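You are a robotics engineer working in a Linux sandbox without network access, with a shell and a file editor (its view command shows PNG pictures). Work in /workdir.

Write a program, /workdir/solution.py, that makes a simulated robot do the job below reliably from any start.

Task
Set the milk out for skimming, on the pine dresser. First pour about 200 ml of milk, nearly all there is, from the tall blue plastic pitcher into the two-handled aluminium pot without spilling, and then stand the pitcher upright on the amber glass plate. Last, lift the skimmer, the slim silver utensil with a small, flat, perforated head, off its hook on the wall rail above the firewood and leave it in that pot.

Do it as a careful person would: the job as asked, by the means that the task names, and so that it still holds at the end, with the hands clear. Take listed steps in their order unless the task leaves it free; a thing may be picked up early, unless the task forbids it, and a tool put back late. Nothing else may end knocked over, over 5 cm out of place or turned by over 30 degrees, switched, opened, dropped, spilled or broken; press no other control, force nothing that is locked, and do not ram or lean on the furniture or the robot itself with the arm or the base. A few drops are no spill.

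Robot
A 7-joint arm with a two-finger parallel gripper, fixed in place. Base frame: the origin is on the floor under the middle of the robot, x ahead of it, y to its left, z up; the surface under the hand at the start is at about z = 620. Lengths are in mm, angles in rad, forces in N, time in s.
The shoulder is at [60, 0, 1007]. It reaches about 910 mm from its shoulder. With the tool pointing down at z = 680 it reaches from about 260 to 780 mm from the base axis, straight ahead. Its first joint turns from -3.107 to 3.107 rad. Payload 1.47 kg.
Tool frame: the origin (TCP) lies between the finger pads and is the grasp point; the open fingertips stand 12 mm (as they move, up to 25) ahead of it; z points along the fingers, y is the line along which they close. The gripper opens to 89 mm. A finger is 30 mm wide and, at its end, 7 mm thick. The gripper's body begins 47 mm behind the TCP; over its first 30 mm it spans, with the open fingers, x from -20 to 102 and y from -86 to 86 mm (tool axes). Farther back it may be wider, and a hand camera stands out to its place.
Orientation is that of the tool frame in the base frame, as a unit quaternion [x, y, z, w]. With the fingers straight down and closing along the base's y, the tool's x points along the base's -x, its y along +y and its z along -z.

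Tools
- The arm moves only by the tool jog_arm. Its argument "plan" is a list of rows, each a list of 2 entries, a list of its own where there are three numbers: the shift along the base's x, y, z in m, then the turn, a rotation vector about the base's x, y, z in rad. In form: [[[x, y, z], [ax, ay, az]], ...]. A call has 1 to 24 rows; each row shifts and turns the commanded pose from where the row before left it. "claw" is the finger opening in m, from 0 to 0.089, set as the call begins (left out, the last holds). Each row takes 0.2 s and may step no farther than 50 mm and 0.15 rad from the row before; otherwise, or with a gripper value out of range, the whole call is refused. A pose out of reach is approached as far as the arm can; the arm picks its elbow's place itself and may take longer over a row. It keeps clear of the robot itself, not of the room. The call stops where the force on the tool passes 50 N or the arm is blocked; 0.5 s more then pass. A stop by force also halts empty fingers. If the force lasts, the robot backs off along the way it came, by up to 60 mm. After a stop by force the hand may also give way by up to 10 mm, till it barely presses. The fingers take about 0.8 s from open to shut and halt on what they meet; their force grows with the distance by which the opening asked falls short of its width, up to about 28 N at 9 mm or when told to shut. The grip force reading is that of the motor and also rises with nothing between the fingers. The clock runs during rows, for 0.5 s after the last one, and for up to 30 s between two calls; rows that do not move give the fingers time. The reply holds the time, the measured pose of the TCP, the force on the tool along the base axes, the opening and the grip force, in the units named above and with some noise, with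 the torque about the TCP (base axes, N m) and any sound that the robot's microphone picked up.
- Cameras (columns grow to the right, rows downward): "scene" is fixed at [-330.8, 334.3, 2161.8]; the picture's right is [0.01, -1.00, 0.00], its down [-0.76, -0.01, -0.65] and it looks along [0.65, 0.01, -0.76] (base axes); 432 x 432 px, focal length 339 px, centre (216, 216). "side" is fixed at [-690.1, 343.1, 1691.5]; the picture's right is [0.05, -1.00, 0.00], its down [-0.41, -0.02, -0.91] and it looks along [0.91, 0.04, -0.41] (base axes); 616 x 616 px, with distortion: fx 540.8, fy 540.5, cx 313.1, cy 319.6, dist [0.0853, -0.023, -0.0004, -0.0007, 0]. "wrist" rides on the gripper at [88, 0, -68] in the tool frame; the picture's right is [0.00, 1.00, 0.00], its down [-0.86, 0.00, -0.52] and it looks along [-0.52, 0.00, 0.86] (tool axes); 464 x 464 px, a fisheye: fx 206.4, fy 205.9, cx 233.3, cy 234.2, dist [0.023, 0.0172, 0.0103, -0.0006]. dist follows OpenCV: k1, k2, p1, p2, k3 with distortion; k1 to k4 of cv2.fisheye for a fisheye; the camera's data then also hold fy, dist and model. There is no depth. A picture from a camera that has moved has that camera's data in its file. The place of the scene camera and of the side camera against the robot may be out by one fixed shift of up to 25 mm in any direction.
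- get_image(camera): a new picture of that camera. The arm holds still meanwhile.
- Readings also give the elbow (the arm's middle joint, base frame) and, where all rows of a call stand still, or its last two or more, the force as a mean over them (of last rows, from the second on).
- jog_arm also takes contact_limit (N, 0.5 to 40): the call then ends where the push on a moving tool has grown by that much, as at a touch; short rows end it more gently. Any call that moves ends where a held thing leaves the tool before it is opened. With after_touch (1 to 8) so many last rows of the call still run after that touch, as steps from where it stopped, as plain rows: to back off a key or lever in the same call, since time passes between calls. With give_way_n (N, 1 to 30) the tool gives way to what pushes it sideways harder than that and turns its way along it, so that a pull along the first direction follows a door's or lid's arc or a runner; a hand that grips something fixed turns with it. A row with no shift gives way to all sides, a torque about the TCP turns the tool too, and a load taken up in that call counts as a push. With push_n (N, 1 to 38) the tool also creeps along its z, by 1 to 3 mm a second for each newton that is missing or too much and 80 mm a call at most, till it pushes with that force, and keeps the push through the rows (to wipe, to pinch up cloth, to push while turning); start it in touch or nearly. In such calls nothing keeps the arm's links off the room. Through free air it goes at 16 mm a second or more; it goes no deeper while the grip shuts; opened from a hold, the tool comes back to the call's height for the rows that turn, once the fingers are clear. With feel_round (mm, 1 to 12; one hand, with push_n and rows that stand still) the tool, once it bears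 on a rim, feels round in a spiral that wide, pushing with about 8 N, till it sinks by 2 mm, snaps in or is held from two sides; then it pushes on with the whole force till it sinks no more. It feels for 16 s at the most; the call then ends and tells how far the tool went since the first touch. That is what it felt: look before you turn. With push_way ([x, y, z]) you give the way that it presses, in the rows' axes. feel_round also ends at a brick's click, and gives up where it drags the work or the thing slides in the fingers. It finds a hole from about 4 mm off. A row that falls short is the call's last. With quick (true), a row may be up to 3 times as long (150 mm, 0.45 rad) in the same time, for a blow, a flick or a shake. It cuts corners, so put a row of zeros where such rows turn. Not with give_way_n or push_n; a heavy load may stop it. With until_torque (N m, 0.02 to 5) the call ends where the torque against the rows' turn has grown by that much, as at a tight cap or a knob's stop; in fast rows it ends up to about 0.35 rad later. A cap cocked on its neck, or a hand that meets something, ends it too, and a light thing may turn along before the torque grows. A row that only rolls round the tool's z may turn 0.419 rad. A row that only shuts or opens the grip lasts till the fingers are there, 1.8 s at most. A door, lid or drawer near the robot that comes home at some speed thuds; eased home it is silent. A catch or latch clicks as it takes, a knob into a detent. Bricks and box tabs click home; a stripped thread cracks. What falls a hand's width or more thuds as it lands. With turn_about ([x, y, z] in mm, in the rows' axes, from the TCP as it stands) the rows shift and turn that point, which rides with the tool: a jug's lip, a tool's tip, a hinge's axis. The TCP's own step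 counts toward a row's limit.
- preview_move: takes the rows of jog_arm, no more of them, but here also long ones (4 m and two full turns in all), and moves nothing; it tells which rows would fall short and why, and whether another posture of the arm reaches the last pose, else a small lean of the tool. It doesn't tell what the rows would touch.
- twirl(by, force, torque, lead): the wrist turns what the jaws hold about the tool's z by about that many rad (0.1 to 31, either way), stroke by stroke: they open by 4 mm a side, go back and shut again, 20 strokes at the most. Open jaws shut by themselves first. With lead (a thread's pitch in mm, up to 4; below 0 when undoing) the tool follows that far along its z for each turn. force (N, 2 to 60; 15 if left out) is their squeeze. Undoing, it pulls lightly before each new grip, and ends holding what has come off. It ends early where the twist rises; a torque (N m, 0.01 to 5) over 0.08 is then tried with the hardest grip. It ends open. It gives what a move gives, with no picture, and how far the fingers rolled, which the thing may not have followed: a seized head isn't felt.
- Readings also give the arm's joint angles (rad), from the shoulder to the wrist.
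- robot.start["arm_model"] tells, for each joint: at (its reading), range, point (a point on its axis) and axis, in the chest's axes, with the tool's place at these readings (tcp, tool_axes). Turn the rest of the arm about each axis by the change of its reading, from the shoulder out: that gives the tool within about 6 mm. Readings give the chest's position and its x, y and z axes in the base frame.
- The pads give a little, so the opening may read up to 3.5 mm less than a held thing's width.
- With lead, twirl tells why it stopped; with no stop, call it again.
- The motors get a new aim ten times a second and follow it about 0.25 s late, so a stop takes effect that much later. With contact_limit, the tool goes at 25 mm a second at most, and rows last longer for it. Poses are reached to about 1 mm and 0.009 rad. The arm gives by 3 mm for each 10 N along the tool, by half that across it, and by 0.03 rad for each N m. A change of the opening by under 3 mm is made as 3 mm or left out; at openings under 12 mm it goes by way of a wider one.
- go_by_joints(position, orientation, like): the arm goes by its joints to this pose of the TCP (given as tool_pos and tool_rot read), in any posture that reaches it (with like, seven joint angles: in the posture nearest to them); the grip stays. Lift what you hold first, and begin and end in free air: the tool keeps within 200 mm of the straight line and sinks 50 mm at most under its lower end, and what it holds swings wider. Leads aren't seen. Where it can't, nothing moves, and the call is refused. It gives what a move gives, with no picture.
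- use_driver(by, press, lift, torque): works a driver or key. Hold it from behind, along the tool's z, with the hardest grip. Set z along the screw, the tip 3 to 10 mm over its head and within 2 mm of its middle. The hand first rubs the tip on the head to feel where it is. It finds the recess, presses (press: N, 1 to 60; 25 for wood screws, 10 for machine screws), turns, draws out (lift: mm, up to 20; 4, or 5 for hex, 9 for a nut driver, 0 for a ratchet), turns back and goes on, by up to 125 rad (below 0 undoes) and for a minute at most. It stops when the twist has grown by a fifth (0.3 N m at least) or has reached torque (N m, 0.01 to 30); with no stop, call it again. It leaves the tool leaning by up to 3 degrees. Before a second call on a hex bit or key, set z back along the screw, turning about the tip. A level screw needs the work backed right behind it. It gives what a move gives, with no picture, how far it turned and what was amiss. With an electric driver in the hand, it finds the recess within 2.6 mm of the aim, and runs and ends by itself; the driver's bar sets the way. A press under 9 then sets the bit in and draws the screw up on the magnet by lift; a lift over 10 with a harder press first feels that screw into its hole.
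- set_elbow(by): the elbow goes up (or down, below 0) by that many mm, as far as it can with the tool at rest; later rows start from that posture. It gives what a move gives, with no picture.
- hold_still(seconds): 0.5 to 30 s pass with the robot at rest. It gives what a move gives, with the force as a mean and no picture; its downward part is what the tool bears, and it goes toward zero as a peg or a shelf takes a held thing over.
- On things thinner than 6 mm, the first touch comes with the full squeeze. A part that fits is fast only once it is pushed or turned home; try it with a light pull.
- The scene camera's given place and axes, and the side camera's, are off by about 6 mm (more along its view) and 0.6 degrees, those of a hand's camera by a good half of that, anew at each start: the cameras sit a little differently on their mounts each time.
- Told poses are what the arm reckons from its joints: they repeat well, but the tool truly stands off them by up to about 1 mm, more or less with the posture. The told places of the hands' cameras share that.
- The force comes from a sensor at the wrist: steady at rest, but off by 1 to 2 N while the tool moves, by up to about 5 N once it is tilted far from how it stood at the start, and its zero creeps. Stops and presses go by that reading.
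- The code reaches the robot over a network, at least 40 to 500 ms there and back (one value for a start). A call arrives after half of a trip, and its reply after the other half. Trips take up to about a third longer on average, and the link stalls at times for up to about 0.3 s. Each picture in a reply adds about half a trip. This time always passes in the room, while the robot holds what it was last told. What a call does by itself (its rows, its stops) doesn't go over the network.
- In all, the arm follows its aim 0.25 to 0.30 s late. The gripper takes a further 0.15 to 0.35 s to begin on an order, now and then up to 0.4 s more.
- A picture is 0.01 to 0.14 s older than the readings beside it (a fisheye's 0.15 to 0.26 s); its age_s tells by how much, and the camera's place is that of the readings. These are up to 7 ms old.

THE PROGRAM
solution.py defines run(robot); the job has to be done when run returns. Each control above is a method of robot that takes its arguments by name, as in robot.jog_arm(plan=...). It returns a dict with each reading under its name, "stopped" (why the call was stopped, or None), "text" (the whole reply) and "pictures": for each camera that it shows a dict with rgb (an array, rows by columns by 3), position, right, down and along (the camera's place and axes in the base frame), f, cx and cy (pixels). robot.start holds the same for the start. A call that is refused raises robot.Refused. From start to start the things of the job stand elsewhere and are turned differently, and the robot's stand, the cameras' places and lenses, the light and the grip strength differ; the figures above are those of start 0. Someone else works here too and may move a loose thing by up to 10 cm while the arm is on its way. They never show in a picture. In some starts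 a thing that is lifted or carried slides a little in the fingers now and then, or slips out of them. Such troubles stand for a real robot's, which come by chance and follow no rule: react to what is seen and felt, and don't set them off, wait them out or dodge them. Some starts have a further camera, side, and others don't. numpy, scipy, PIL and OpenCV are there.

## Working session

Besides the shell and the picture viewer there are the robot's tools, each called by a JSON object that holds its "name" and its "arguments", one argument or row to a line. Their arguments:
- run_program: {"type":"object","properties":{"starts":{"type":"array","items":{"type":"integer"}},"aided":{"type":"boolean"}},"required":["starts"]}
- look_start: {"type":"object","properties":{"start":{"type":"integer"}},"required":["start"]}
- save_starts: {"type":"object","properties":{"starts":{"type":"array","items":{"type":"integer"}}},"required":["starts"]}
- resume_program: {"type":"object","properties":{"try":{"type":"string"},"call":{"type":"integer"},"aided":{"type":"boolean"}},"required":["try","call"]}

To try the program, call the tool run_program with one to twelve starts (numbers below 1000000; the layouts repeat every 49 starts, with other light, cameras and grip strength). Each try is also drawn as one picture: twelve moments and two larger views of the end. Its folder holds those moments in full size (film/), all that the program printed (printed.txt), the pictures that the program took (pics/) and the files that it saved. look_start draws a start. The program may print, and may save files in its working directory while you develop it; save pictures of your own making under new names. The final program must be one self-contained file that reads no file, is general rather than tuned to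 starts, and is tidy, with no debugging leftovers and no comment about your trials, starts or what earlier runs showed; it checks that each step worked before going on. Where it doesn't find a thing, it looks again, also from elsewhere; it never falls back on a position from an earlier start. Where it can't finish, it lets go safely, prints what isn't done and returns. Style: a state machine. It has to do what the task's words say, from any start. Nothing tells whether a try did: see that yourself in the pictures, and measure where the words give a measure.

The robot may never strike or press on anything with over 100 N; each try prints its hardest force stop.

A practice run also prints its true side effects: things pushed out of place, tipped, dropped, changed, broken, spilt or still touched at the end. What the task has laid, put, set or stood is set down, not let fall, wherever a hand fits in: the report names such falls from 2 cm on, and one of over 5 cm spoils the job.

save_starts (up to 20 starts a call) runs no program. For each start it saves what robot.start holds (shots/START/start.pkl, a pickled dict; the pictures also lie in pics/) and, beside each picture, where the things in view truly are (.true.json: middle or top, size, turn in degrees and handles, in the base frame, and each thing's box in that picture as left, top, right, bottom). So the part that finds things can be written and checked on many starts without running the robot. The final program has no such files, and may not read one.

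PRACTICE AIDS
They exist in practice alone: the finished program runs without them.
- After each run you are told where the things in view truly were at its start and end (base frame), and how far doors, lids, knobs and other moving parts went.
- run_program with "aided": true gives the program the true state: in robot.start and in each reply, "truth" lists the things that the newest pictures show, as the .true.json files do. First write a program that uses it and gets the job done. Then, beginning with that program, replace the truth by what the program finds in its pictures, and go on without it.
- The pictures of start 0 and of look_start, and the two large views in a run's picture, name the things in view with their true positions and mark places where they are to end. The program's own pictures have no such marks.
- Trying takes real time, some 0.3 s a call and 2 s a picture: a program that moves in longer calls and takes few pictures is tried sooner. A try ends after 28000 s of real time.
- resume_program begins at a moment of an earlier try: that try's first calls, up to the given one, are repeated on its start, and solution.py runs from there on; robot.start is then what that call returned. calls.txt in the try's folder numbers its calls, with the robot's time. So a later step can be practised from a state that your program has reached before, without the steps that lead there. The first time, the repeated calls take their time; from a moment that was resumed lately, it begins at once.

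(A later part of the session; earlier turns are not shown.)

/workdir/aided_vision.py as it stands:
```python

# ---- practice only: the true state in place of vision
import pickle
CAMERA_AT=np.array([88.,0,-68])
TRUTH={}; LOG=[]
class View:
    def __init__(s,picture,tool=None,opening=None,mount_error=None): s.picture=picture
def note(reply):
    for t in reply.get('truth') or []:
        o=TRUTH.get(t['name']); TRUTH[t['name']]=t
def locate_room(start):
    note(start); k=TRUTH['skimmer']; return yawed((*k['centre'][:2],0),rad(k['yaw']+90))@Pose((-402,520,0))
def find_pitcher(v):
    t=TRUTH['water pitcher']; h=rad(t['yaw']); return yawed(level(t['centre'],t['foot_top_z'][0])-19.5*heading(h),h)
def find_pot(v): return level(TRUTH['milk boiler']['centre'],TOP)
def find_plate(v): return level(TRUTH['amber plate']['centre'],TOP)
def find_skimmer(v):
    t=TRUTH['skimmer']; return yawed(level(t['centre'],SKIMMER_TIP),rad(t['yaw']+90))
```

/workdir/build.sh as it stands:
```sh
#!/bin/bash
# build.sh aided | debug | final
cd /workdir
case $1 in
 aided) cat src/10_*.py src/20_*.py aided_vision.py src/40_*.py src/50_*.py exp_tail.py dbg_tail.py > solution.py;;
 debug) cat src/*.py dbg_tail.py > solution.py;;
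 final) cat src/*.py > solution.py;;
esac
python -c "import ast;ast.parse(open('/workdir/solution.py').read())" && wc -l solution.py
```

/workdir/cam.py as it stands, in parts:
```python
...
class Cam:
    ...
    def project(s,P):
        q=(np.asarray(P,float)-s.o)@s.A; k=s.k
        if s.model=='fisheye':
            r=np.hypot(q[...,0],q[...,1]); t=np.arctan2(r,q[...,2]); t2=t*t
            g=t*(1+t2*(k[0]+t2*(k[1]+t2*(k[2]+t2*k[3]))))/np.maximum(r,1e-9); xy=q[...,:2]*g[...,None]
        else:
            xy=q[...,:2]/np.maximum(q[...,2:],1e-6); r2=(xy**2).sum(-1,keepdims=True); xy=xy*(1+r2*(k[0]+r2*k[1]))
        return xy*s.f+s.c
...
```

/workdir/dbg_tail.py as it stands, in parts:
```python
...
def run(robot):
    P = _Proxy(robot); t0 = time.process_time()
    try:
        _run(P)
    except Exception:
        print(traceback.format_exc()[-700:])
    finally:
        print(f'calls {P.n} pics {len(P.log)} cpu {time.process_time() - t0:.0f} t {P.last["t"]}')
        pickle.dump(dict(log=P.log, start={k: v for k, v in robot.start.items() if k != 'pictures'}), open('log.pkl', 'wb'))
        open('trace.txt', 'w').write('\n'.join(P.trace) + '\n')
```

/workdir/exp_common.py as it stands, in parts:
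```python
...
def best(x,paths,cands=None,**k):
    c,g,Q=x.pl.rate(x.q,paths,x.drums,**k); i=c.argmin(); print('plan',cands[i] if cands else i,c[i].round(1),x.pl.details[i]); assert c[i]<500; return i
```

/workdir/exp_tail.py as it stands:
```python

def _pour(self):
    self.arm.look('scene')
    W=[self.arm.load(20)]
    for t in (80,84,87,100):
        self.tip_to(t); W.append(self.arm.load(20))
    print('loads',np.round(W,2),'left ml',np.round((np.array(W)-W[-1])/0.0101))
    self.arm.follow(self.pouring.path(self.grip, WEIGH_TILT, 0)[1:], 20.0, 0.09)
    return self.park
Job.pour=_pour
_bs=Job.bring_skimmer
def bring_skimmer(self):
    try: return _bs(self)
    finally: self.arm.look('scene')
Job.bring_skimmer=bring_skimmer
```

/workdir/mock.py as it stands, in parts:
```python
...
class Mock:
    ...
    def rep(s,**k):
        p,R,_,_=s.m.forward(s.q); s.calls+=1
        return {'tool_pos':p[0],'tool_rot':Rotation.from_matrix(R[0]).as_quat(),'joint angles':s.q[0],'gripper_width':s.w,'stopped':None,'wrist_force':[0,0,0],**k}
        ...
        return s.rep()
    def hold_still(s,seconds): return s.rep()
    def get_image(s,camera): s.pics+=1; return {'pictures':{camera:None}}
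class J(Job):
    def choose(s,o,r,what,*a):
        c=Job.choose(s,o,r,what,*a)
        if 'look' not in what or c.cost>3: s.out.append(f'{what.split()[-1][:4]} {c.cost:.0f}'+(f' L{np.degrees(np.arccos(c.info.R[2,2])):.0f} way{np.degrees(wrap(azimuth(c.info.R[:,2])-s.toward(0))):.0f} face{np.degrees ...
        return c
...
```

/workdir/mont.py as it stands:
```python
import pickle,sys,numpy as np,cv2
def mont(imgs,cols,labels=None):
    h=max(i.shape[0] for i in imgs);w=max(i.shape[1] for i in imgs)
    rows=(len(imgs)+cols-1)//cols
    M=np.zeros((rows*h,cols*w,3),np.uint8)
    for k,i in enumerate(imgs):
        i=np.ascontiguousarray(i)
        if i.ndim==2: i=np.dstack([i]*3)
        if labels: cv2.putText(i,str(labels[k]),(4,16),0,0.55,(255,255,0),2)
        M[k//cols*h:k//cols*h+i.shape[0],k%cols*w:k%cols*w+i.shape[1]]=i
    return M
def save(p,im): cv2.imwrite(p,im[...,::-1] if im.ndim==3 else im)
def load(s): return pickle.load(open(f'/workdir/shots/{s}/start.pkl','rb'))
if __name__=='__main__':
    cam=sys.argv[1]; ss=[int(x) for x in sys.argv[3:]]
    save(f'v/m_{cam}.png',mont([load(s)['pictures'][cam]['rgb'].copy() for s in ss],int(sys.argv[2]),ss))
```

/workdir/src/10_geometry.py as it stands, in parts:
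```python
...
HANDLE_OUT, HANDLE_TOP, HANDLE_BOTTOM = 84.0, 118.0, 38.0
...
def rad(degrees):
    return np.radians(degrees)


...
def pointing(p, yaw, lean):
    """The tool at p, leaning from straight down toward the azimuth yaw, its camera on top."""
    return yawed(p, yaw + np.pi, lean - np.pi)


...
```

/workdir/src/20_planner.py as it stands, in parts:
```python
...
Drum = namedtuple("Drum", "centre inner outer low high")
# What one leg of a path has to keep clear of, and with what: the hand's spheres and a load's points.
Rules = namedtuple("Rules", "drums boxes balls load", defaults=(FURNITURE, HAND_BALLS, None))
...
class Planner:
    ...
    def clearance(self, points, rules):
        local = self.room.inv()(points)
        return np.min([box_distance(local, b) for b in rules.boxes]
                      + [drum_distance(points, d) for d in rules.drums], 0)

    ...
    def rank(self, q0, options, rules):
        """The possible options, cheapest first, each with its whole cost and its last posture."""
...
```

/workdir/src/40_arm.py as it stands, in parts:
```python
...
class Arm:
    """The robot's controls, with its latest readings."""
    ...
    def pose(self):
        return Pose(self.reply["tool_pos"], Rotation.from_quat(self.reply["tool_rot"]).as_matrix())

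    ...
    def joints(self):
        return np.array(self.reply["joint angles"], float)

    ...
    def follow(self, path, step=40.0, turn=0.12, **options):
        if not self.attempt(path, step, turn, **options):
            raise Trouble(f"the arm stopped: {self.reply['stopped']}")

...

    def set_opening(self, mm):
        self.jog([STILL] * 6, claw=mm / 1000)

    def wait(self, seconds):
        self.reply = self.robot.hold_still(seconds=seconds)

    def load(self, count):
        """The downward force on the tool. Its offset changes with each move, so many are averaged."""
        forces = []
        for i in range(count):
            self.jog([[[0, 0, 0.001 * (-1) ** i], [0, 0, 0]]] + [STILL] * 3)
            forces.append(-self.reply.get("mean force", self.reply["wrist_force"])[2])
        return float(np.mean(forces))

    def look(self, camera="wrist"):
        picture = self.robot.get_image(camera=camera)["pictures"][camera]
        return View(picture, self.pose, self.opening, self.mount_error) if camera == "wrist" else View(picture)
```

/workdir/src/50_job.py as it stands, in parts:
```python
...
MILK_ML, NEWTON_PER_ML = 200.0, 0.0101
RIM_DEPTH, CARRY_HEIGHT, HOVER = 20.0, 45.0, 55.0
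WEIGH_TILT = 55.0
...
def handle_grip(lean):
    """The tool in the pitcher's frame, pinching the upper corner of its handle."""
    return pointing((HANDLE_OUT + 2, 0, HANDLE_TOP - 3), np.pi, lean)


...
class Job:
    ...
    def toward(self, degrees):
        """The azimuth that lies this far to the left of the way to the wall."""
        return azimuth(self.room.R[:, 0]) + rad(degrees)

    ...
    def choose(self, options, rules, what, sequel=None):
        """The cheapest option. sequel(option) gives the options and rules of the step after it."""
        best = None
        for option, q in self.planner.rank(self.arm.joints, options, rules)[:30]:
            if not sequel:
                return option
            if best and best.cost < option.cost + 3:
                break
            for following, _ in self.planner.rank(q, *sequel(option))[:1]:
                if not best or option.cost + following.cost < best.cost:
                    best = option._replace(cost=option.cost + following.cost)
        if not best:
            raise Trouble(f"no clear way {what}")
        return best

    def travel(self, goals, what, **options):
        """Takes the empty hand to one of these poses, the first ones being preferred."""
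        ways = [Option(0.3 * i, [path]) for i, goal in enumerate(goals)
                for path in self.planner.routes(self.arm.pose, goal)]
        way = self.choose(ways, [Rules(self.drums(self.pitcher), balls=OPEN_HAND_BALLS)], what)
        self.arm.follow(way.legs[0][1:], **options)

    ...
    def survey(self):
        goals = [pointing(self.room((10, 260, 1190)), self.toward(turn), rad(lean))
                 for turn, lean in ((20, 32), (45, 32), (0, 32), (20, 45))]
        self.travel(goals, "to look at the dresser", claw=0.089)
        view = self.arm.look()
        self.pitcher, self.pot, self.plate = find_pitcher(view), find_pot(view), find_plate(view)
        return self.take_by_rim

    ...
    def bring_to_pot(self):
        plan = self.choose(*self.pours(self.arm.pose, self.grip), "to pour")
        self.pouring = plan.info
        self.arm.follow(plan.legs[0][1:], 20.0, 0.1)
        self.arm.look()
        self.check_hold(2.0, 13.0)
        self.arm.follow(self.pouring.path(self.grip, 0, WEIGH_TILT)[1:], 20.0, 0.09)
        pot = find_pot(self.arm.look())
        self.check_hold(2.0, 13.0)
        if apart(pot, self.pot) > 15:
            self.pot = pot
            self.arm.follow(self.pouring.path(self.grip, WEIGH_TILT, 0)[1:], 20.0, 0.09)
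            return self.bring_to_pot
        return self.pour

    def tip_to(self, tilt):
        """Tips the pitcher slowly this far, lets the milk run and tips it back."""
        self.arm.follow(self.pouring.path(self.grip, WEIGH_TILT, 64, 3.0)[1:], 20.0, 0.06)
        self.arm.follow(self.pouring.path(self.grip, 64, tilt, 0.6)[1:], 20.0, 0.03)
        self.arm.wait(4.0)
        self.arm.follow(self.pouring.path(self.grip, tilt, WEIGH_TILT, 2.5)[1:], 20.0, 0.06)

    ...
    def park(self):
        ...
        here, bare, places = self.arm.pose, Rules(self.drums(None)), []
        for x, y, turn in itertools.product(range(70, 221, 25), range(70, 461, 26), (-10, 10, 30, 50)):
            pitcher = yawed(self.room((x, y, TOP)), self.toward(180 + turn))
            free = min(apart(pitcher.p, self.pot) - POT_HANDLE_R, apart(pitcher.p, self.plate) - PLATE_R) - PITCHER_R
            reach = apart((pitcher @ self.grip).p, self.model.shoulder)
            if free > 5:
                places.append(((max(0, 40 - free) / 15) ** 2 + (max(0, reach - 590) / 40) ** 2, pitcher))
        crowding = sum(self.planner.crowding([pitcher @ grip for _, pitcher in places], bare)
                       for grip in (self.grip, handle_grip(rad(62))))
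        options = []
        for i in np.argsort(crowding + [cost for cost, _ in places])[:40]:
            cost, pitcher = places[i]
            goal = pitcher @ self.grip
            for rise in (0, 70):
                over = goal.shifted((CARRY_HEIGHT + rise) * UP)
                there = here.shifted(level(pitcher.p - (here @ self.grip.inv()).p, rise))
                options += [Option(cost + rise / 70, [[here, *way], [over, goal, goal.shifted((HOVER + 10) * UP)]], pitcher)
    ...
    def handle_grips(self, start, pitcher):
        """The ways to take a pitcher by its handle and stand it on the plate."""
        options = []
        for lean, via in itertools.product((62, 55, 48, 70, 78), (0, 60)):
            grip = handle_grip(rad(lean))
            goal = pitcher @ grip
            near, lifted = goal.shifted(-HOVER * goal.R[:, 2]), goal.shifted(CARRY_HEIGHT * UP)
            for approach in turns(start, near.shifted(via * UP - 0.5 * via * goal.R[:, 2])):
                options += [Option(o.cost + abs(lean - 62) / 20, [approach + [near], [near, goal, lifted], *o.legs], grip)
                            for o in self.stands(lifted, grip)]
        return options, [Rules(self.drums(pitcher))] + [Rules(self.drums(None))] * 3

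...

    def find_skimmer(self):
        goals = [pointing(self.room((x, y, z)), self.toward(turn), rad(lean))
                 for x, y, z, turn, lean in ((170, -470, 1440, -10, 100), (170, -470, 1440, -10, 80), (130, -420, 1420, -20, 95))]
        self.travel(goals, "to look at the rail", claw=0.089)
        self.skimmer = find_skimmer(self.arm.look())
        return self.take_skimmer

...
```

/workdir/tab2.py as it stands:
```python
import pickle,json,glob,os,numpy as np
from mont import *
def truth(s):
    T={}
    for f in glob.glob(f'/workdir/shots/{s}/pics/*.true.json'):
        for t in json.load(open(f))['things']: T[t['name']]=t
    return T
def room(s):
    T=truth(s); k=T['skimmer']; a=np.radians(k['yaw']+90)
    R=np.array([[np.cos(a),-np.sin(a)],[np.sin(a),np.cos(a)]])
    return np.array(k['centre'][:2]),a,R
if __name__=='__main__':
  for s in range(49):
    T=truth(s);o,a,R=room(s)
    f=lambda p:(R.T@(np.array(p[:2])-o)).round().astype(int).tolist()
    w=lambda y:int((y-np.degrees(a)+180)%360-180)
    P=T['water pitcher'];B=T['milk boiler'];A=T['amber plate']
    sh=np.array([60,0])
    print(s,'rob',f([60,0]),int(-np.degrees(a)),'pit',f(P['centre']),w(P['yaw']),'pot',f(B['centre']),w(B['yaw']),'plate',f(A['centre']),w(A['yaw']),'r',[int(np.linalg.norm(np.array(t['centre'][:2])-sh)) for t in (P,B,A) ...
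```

View /workdir/v/a.png

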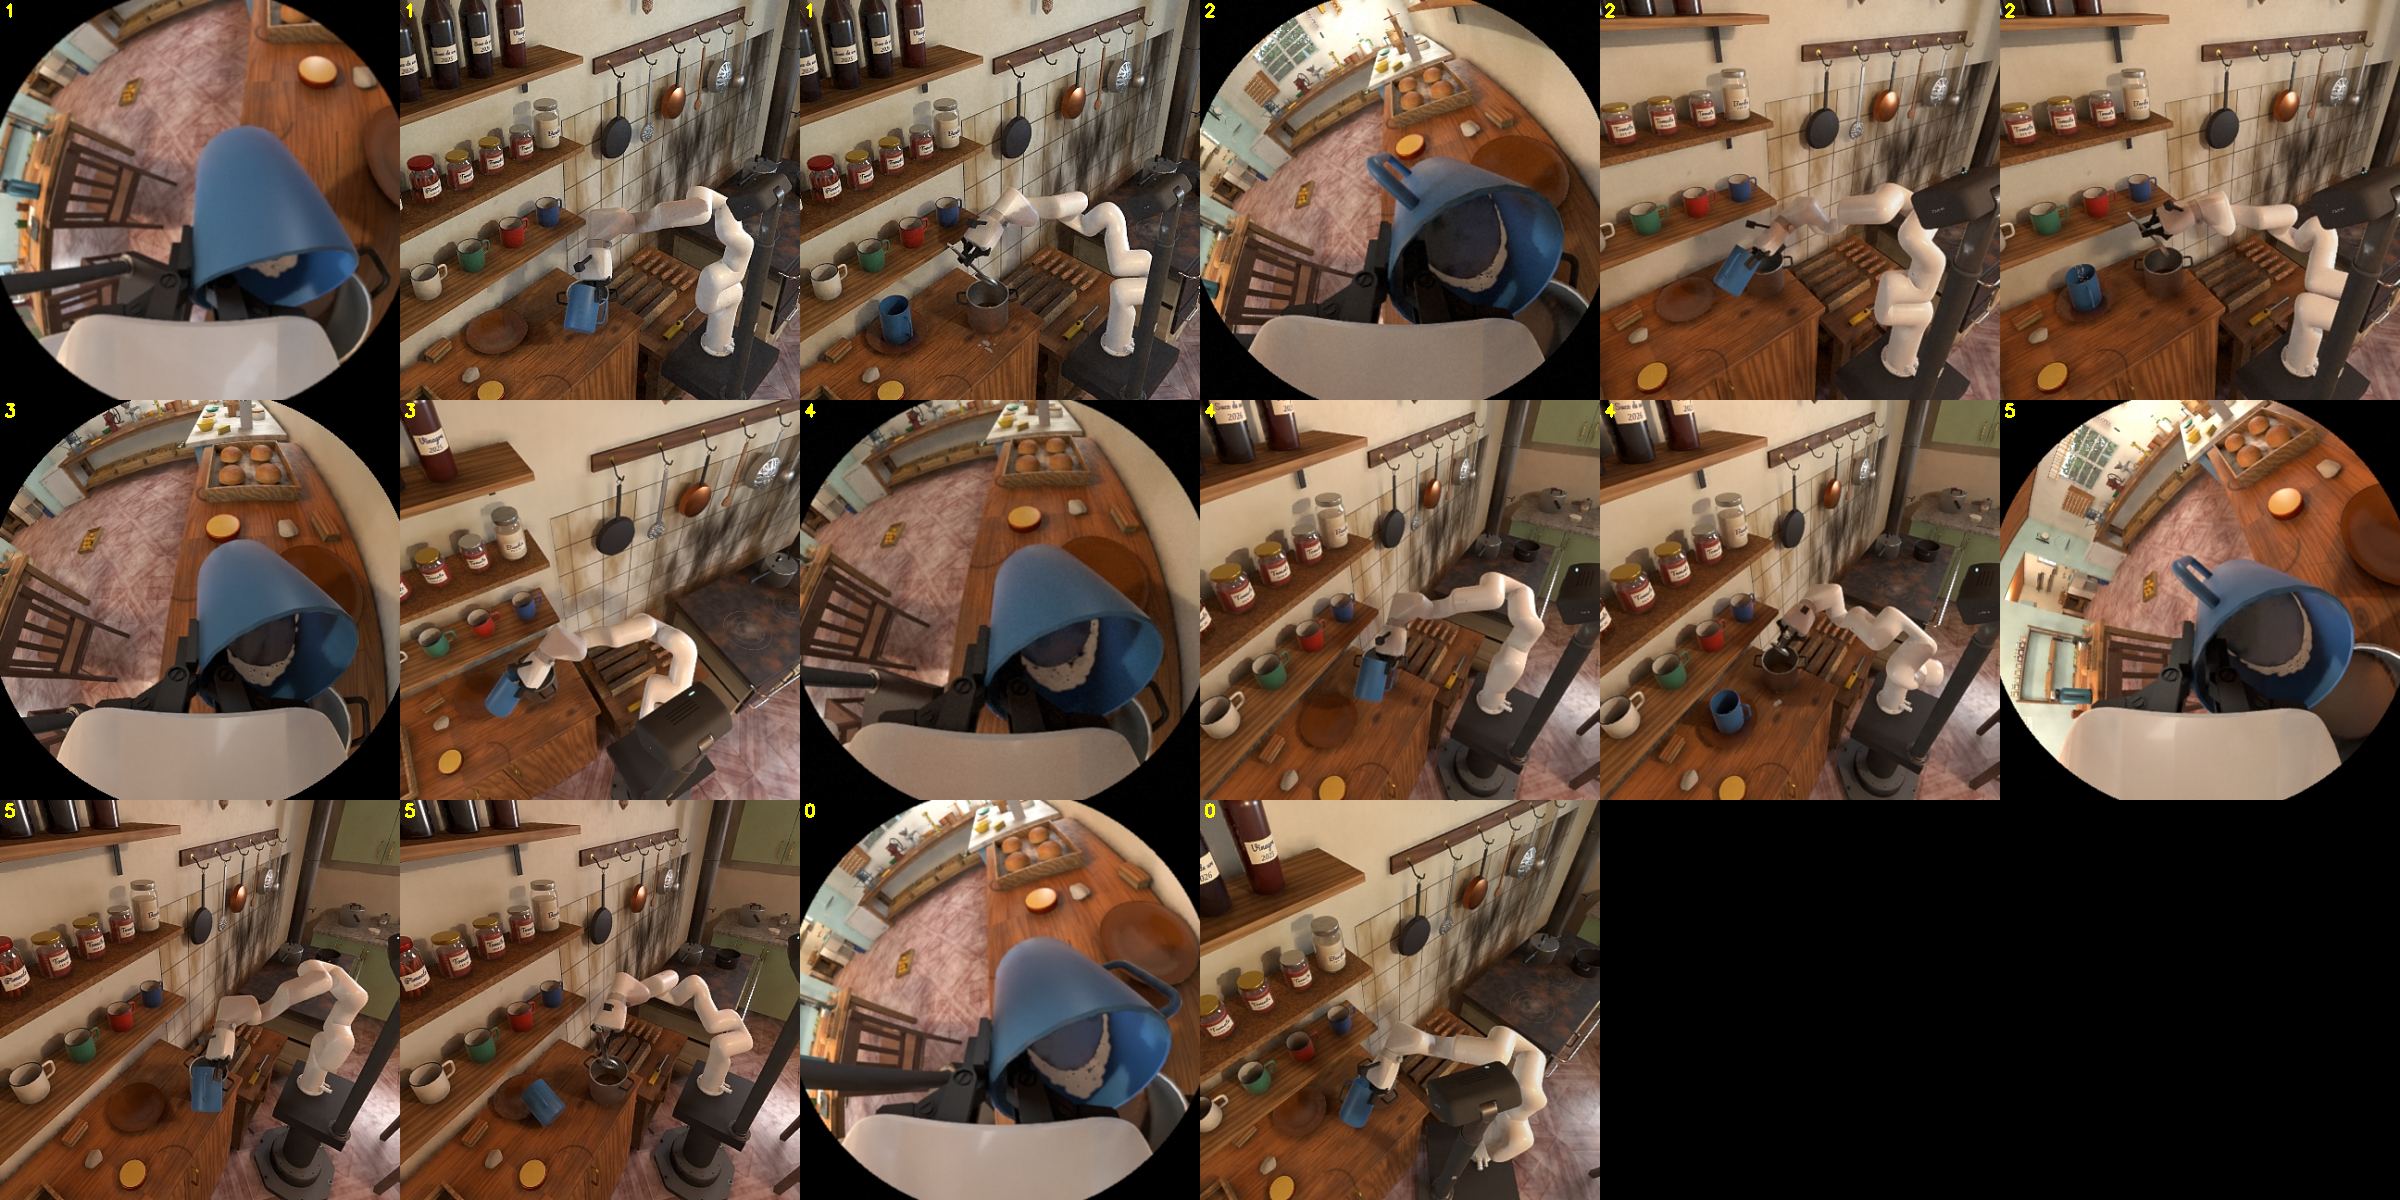

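```bash
cd /workdir && python - <<'E'
p='/workdir/src/20_planner.py'; s=open(p).read()
s=s.replace('''# What one leg''','''MAST = [Drum(np.array([-112.0, 173.0]), -100, 22, 700, 1500), Drum(np.array([-85.0, 180.0]), -100, 105, 1495, 1620)]
# What one leg''')
s=s.replace("for d in rules.drums], 0)","for d in rules.drums + MAST], 0)")
open(p,'w').write(s)
p='/workdir/src/50_job.py'; s=open(p).read()
s=s.replace("RIM_DEPTH, CARRY_HEIGHT, HOVER = 20.0, 45.0, 55.0","RIM_DEPTH, CARRY_HEIGHT, HOVER = 28.0, 40.0, 60.0")
s=s.replace('''pinching the upper corner of its handle."""
    return pointing((HANDLE_OUT + 2, 0, HANDLE_TOP - 3), np.pi, lean)''','''pinching the upright bar of its handle."""
    return pointing((HANDLE_OUT + 2, 0, 93), np.pi, lean)''')
s=s.replace('''        self.arm.follow(plan.legs[0][1:], 20.0, 0.1)
        self.arm.look()
''','''        self.arm.follow(plan.legs[0][1:], 20.0, 0.1)
        self.arm.look()
        self.arm.look("scene")
''')
s=s.replace('''        view = self.arm.look()
''','''        view = self.arm.look()
        self.arm.look("scene")
''')
open(p,'w').write(s)
p='/workdir/exp_tail.py'; s=open(p).read()
s=s.replace('''    self.arm.look('scene')
    W=[self.arm.load(20)]
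    for t in (80,84,87,100):
        self.tip_to(t); W.append(self.arm.load(20))
    print('loads',np.round(W,2),'left ml',np.round((np.array(W)-W[-1])/0.0101))
''','''    self.tip_to(85); self.arm.look(); self.arm.wait(3)
''')
open(p,'w').write(s)
p='/workdir/dbg_tail.py'; s=open(p).read()
s=s.replace("print(traceback.format_exc()[-700:])","print(' < '.join(f'{f.name}:{f.lineno}' for f in traceback.extract_tb(sys.exc_info()[2])[:2:-1]), repr(sys.exc_info()[1]))")
open(p,'w').write(s)
E
export OMP_NUM_THREADS=1; (python mock.py 0 17 35 > m1.txt 2>&1 & python mock.py 12 27 48 > m2.txt 2>&1; wait); sort -n m1.txt m2.txt | cut -c1-200; ./build.sh aided
```

```text
0 FAIL no clear way to look at the dresser[ 0.93 -0.67 -0.46  1.74 -0.31  2.   -2.71] 0s
12 FAIL no clear way to look at the dresser[ 0.93 -0.66 -0.46  1.74 -0.31  2.   -2.71] 0s
17 FAIL no clear way to look at the dresser[ 0.97 -0.66 -0.46  1.74 -0.31  2.   -2.68] 0s
27 FAIL no clear way to look at the dresser[ 0.92 -0.67 -0.46  1.74 -0.31  2.   -2.73] 0s
35 FAIL no clear way to look at the dresser[ 0.92 -0.67 -0.46  1.74 -0.31  2.   -2.72] 0s
48 FAIL no clear way to look at the dresser[ 0.95 -0.66 -0.46  1.74 -0.31  2.   -2.69] 0s
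829 solution.py
```

```bash
cd /workdir && grep -c "out of reach" runs/010_start*/trace.txt; cat > t6.py <<'E'
from mock import *
from cam import *
from mont import *
ims=[];lab=[]
for n,k in ((0,'scene'),(0,'side'),(12,'side'),(12,'scene'),(1,'scene'),(2,'scene'),(3,'scene'),(17,'scene'),(27,'scene'),(35,'scene')):
    c=Cam(load(n)['pictures'][k]); im=cv2.resize(c.rgb,(600,600),interpolation=cv2.INTER_CUBIC); f=600/c.rgb.shape[0]
    def line(a,b,col=(0,255,0)): u=(c.project(np.array([a,b],float))*f).astype(int); cv2.line(im,tuple(u[0]),tuple(u[1]),col,1)
    line((-120,170,740),(-120,170,1500),(255,255,0))
    lo,hi=np.array((-130,85,1510)),np.array((-30,255,1590))
    for i in range(8):
        a=np.where([i&1,i&2,i&4],hi,lo)
        for j in range(3):
            b=a.copy(); b[j]=hi[j]; line(a,b)
    ims.append(im); lab.append(f'{n}{k}')
save('v/a.png',mont(ims,4,lab))
E
python t6.py
```

```text
runs/010_start0/trace.txt:2
runs/010_start1/trace.txt:0
runs/010_start2/trace.txt:0
runs/010_start3/trace.txt:0
runs/010_start4/trace.txt:0
runs/010_start5/trace.txt:0
```

View /workdir/v/a.png

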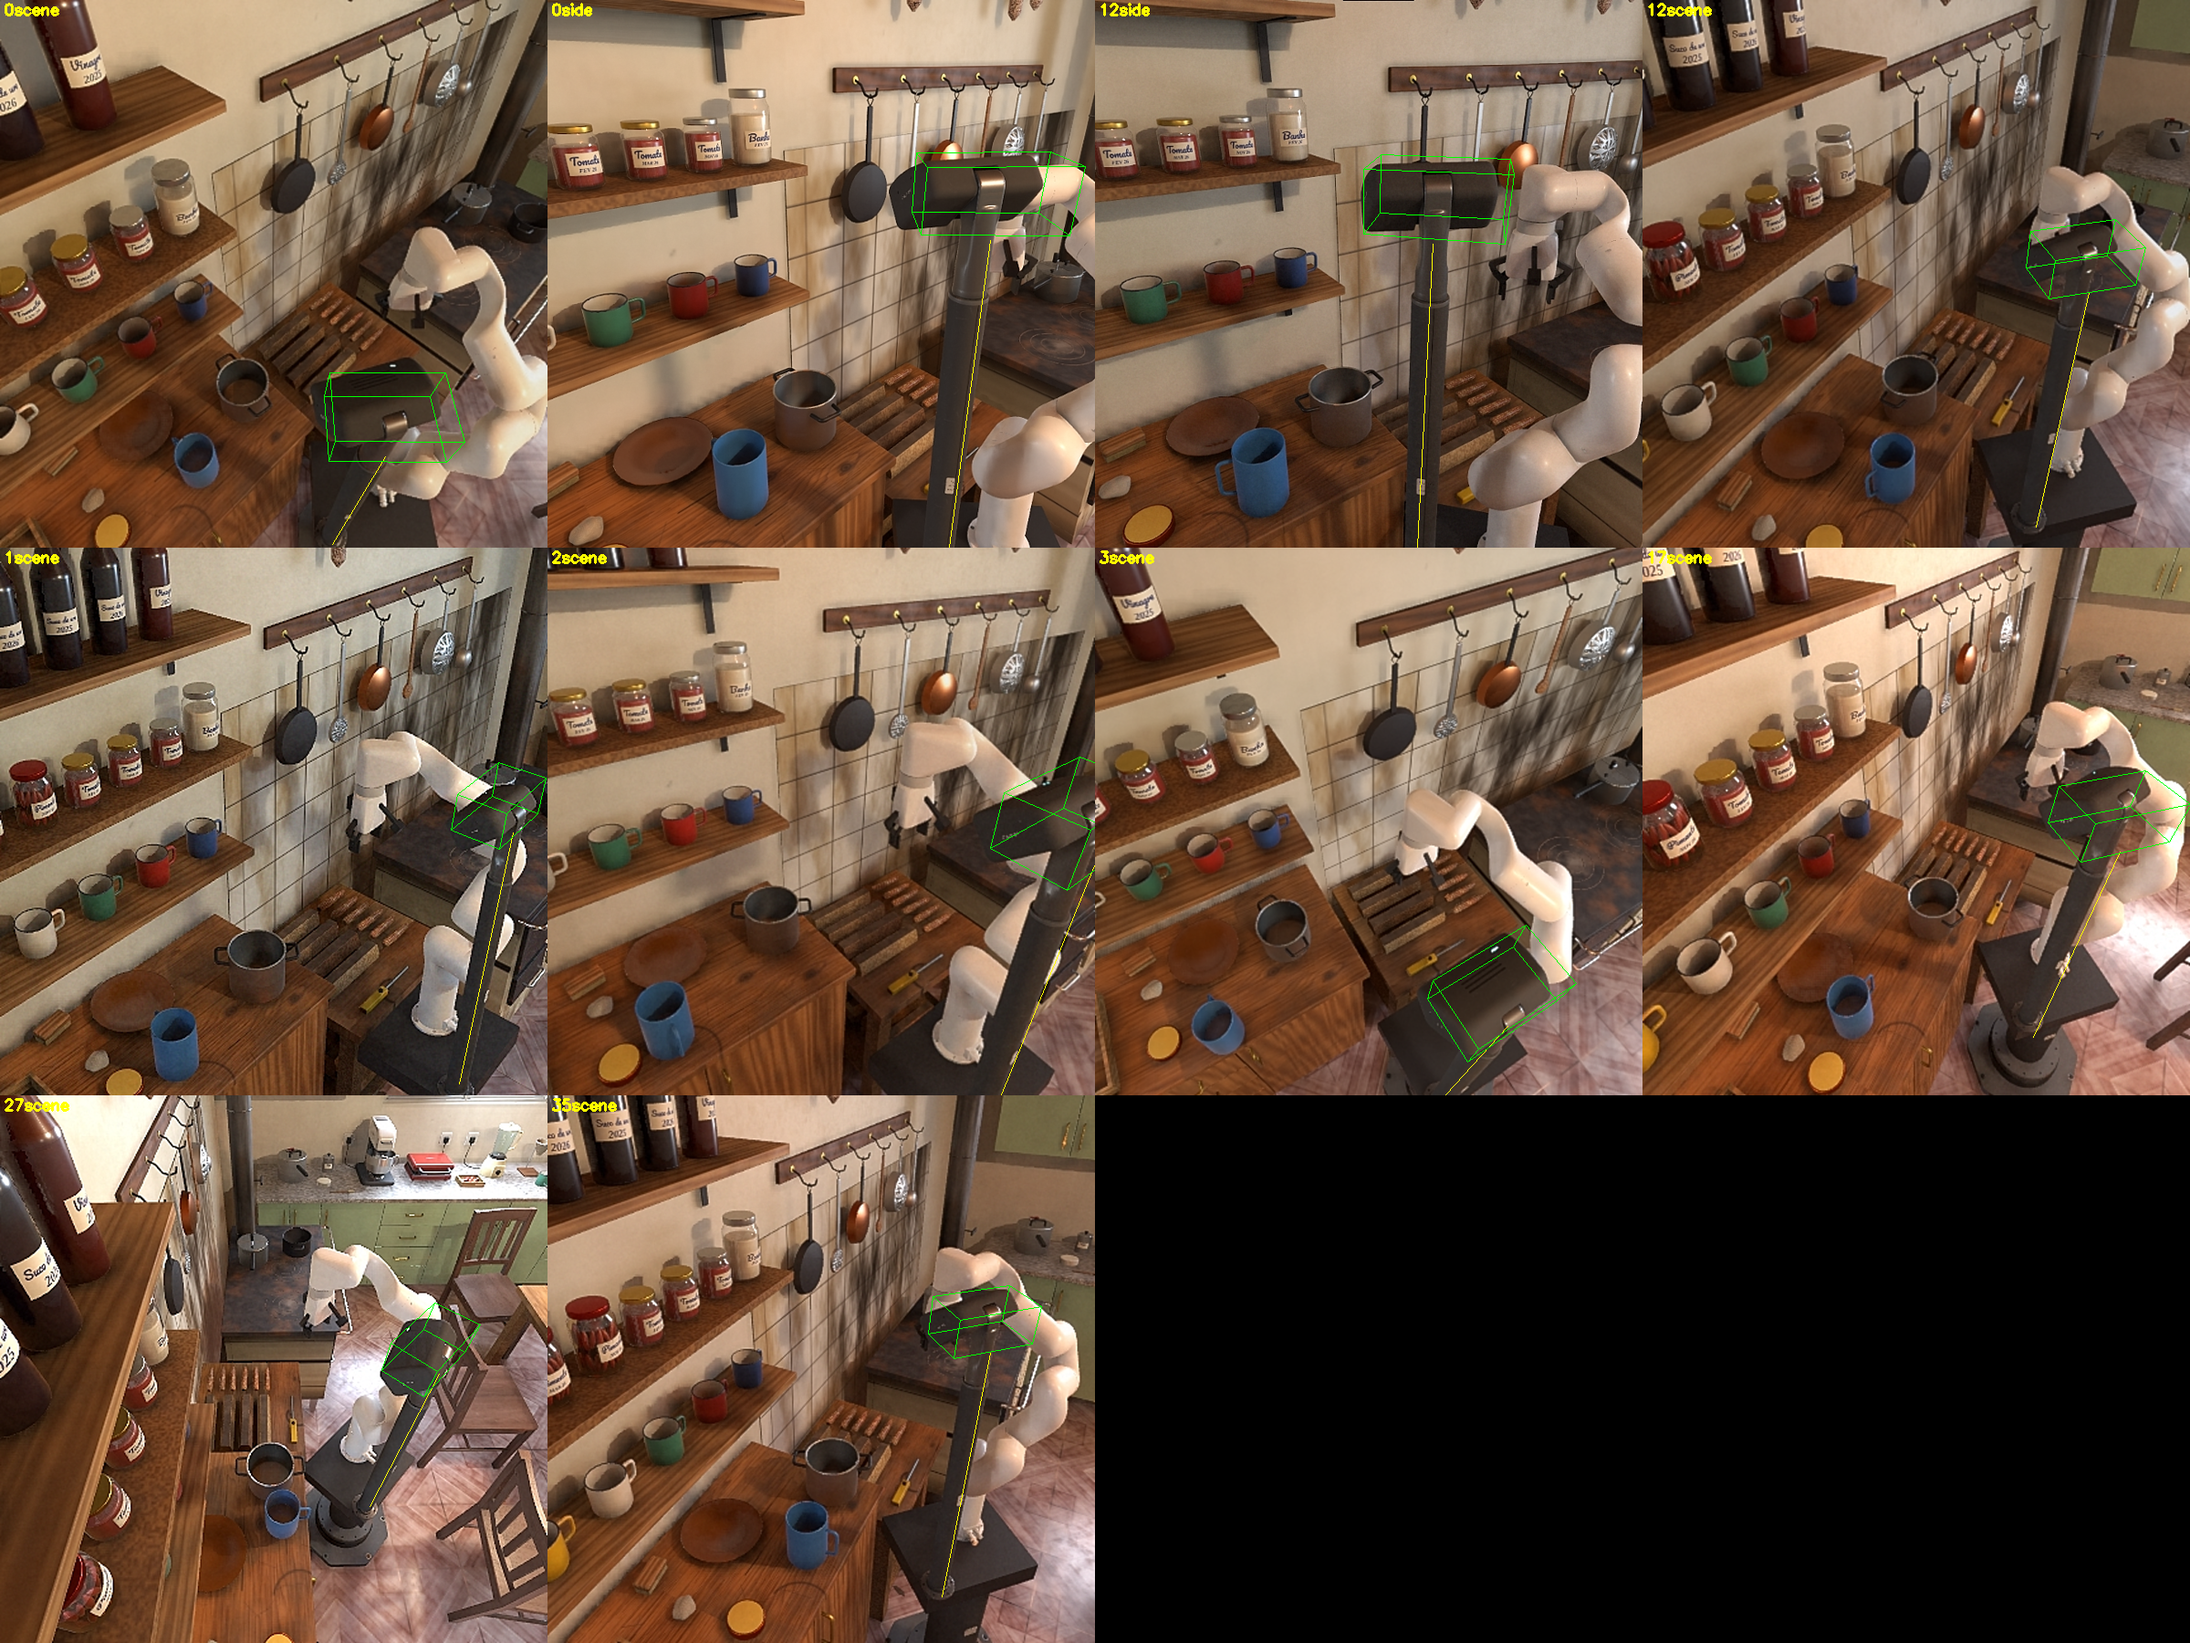

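```bash
cd /workdir && python - <<'E'
p='/workdir/src/20_planner.py'; s=open(p).read()
s=s.replace("Drum(np.array([-112.0, 173.0]), -100, 22, 700, 1500), Drum(np.array([-85.0, 180.0]), -100, 105, 1495, 1620)","Drum(np.array([-115.0, 175.0]), -100, 12, 700, 1520), Drum(np.array([-85.0, 182.0]), -100, 75, 1520, 1590)")
open(p,'w').write(s)
p='/workdir/src/50_job.py'; s=open(p).read()
s=s.replace("for turn, lean in ((20, 32), (45, 32), (0, 32), (20, 45))]","for turn, lean in ((20, 32), (45, 32), (70, 32), (0, 32), (45, 45))]")
open(p,'w').write(s)
p='/workdir/mock.py'; s=open(p).read()
s=s.replace("c.cost>3","c.cost>2")
open(p,'w').write(s)
E
export OMP_NUM_THREADS=1; (python mock.py 0 17 35 > m1.txt 2>&1 & python mock.py 12 27 48 > m2.txt 2>&1; wait); sort -n m1.txt m2.txt | cut -c1-200; grep -h -B1 -A6 "would fall" runs/00*/printed.txt | head -20; grep -n "preview" xlib.py exp_common.py runs/004*/solution.py | head
```

```text
0 pour 6 lean0 pour 1 down 16 hand 16 plat 4 rail 5 FAIL no clear way to take the skimmer[ 1.8  -1.02 -0.61  1.69  1.62 -0.77 -2.52] 16s
12 pour 6 lean0 pour 1 down 15 hand 46 plat 32 rail 4 skim 23 [h207 l112] pot 4 L34 way90 face90 26s
17 pour 6 lean0 pour 1 FAIL no clear way to set the pitcher down[ 0.65 -0.08  1.01  1.93  0.08  1.26 -0.03] 6s
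27 pour 16 lean0 pour 10 down 9 hand 7 plat 1 skim 18 [h196 l104] pot 4 L34 way45 face45 21s
35 pour 5 lean0 pour 1 FAIL no clear way to set the pitcher down[ 0.94 -0.17  0.71  2.01  0.11  1.26 -0.49] 11s
48 pour 7 lean0 pour 3 FAIL no clear way to set the pitcher down[ 0.77  0.42  0.94  1.51 -0.34  1.38 -0.88] 8s
chest axes: [[1.0, 0.0, 0.0], [0.0, 1.0, 0.0], [0.0, 0.0, 1.0]]
{'stopped': None, 'text': 'would fall short: row 1 (row 1: joint 1 at its end (1 is at the shoulder); short by 130.0 mm and 0.0 rad; no clear posture reaches the last pose from here)', 'would fall short': 'row 1 (row 1: joint 1 at its end (1 is at the shoulder); short by 130.0 mm and 0.0 rad; no clear posture reaches the last pose from here)', 'truth': [{'name': 'water pitcher', 'centre': [356.0, 553.0, 935.0], 'size': [139.0, 100.0, 140.0], 'yaw': 32.0, 'tilt': 0, 'foot_top_z': [865.0, 1005.0]}, {'name': 'milk boiler', 'centre': [470.0, 290.0, 930.0], 'size': [231.0, 150.0, 130.0], 'yaw': 177.0, 'tilt': 0, 'foot_top_z': [865.0, 995.0]}, {'name': 'amber plate', 'centre': [595.0, 539.0, 877.0], 'size': [216.0, 205.0, 25.0], 'yaw': -100.0, 'tilt': 0, 'foot_top_z': [865.0, 890.0]}, {'name': 'skimmer', 'centre': [676.0, -330.0, 1453.0], 'size': [90.0, 13.0, 352.0], 'yaw': -90.0, 'tilt': 0, 'foot_top_z': [1277.0, 1629.0]}, {'name': 'enamel mug', 'centre': [644.0, 283.0, 1239.0], 'size': [115.0, 77.0, 78.0], 'yaw': -90.0, 'tilt': 0, 'foot_top_z': [1200.0, 1278.0]}, {'name': 'enamel mug', 'centre': [644.0, 448.0, 1239.0], 'size': [115.0, 77.0, 78.0], 'yaw': -91.0, 'tilt': 0, 'foot_top_z': [1200.0, 1278.0]}, {'name': 'enamel mug', 'centre': [646.0, 615.0, 1239.0], 'size': [115.0, 77.0, 78.0], 'yaw': -90.0, 'tilt': 0, 'foot_top_z': [1200.0, 1278.0]}], 'pictures': {}}
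runs/004_start19/solution.py:55:    r=robot.preview_move(plan=[[[0.5,0,0],[0,0,0]]]); print(r)
```

```bash
cd /workdir && python - <<'E'
p='/workdir/src/50_job.py'; s=open(p).read()
s=s.replace("itertools.product((62, 55, 48, 70, 78), (0, 60))","itertools.product((48, 40, 32, 58, 68), (0, 60))").replace("abs(lean - 62) / 20","abs(lean - 48) / 20").replace("handle_grip(rad(62))","handle_grip(rad(48))")
s=s.replace('''        best = None
        for option, q in self.planner.rank(self.arm.joints, options, rules)[:30]:
            if not sequel:
                return option
            if best and best.cost < option.cost + 3:
                break
''','''        best, tried = None, set()
        for option, q in self.planner.rank(self.arm.joints, options, rules):
            if not sequel:
                return option
            if best and (best.cost < option.cost + 4 or len(tried) > 12) or len(tried) > 50:
                break
            if id(option.info) in tried:
                continue
            tried.add(id(option.info))
''')
s=s.replace('''    def find_skimmer(self):
''','''    def unwind(self):
        """Takes the empty hand into the open and gives the arm the posture that it began in."""
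        home = Arm(self.robot)
        self.travel([pointing(home.pose.p, self.toward(turn), rad(lean)) for lean in (20, 50) for turn in (0, 60, -60)],
                    "into the open", claw=0.089)
        self.arm.take_posture(home.pose, home.joints)

    def find_skimmer(self):
        self.unwind()
''')
open(p,'w').write(s)
p='/workdir/src/40_arm.py'; s=open(p).read()
s=s.replace('''    def set_opening(''','''    def take_posture(self, pose, joints):
        self.reply = self.robot.go_by_joints(position=pose.p.tolist(), like=joints.tolist(),
                                             orientation=Rotation.from_matrix(pose.R).as_quat().tolist())

    def set_opening(''')
open(p,'w').write(s)
p='/workdir/mock.py'; s=open(p).read()
s=s.replace("    def hold_still(","    def go_by_joints(s,like,**k): s.q=np.array([like]); return s.rep()\n    def hold_still(")
s=s.replace("if 'look' not in what or","if ('look' not in what and 'open' not in what) or")
open(p,'w').write(s)
E
export OMP_NUM_THREADS=1; (python mock.py 0 17 35 1 2 8 22 28 > m1.txt 2>&1 & python mock.py 12 27 48 39 36 3 13 24 > m2.txt 2>&1; wait); sort -n m1.txt m2.txt | cut -c1-200
```

```text
0 pour 6 lean0 pour 1 down 16 hand 13 plat 4 open 4 skim 26 [h184 l104] pot 16 L34 way90 face90 14s
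1 pour 9 lean12 pour 3 down 16 hand 20 plat 12 skim 8 [h220 l104] pot 1 L34 way90 face90 6s
2 pour 8 lean12 pour 2 down 5 FAIL no clear way to take the handle[-0.3  -0.18  1.2   1.8   0.26  0.86 -0.17] 10s
3 pour 7 lean0 pour 2 down 6 hand 4 plat 1 skim 16 [h243 l112] pot 6 L34 way135 face85 12s
8 pour 8 lean0 pour 3 down 6 hand 6 plat 2 skim 21 [h208 l104] pot 11 L34 way150 face100 abov 3 14s
12 pour 6 lean0 pour 1 down 9 hand 13 plat 6 skim 19 [h184 l104] pot 9 L34 way90 face90 14s
13 pour 7 lean0 pour 3 down 5 hand 3 plat 1 skim 13 [h220 l104] pot 5 L34 way120 face70 abov 5 13s
17 pour 6 lean0 pour 1 FAIL no clear way to set the pitcher down[ 0.65 -0.08  1.01  1.93  0.08  1.26 -0.03] 6s
22 pour 9 lean12 pour 3 down 5 hand 4 plat 1 skim 4 [h245 l96] pot 0 L42 way45 face45 9s
24 pour 6 lean0 pour 1 down 5 hand 6 plat 2 skim 8 [h220 l104] pot 1 L34 way90 face90 7s
27 pour 16 lean0 pour 10 down 8 hand 10 plat 1 skim 19 [h184 l104] pot 9 L34 way105 face105 14s
28 pour 6 lean0 pour 1 down 8 hand 3 plat 1 open 4 skim 8 [h220 l104] pot 1 L34 way105 face105 7s
35 pour 5 lean0 pour 1 FAIL no clear way to set the pitcher down[ 0.94 -0.17  0.71  2.01  0.11  1.26 -0.49] 15s
36 pour 6 lean0 pour 2 down 5 hand 4 plat 1 skim 12 [h196 l104] pot 4 L34 way75 face75 14s
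39 pour 7 lean0 pour 2 down 5 hand 3 plat 1 skim 26 [h185 l96] pot 13 L34 way120 face70 abov 4 20s
48 pour 7 lean0 pour 3 down 16 FAIL no clear way to take the handle[ 0.85 -0.26  0.75  1.93  0.29  0.86 -0.2 ] 9s
```

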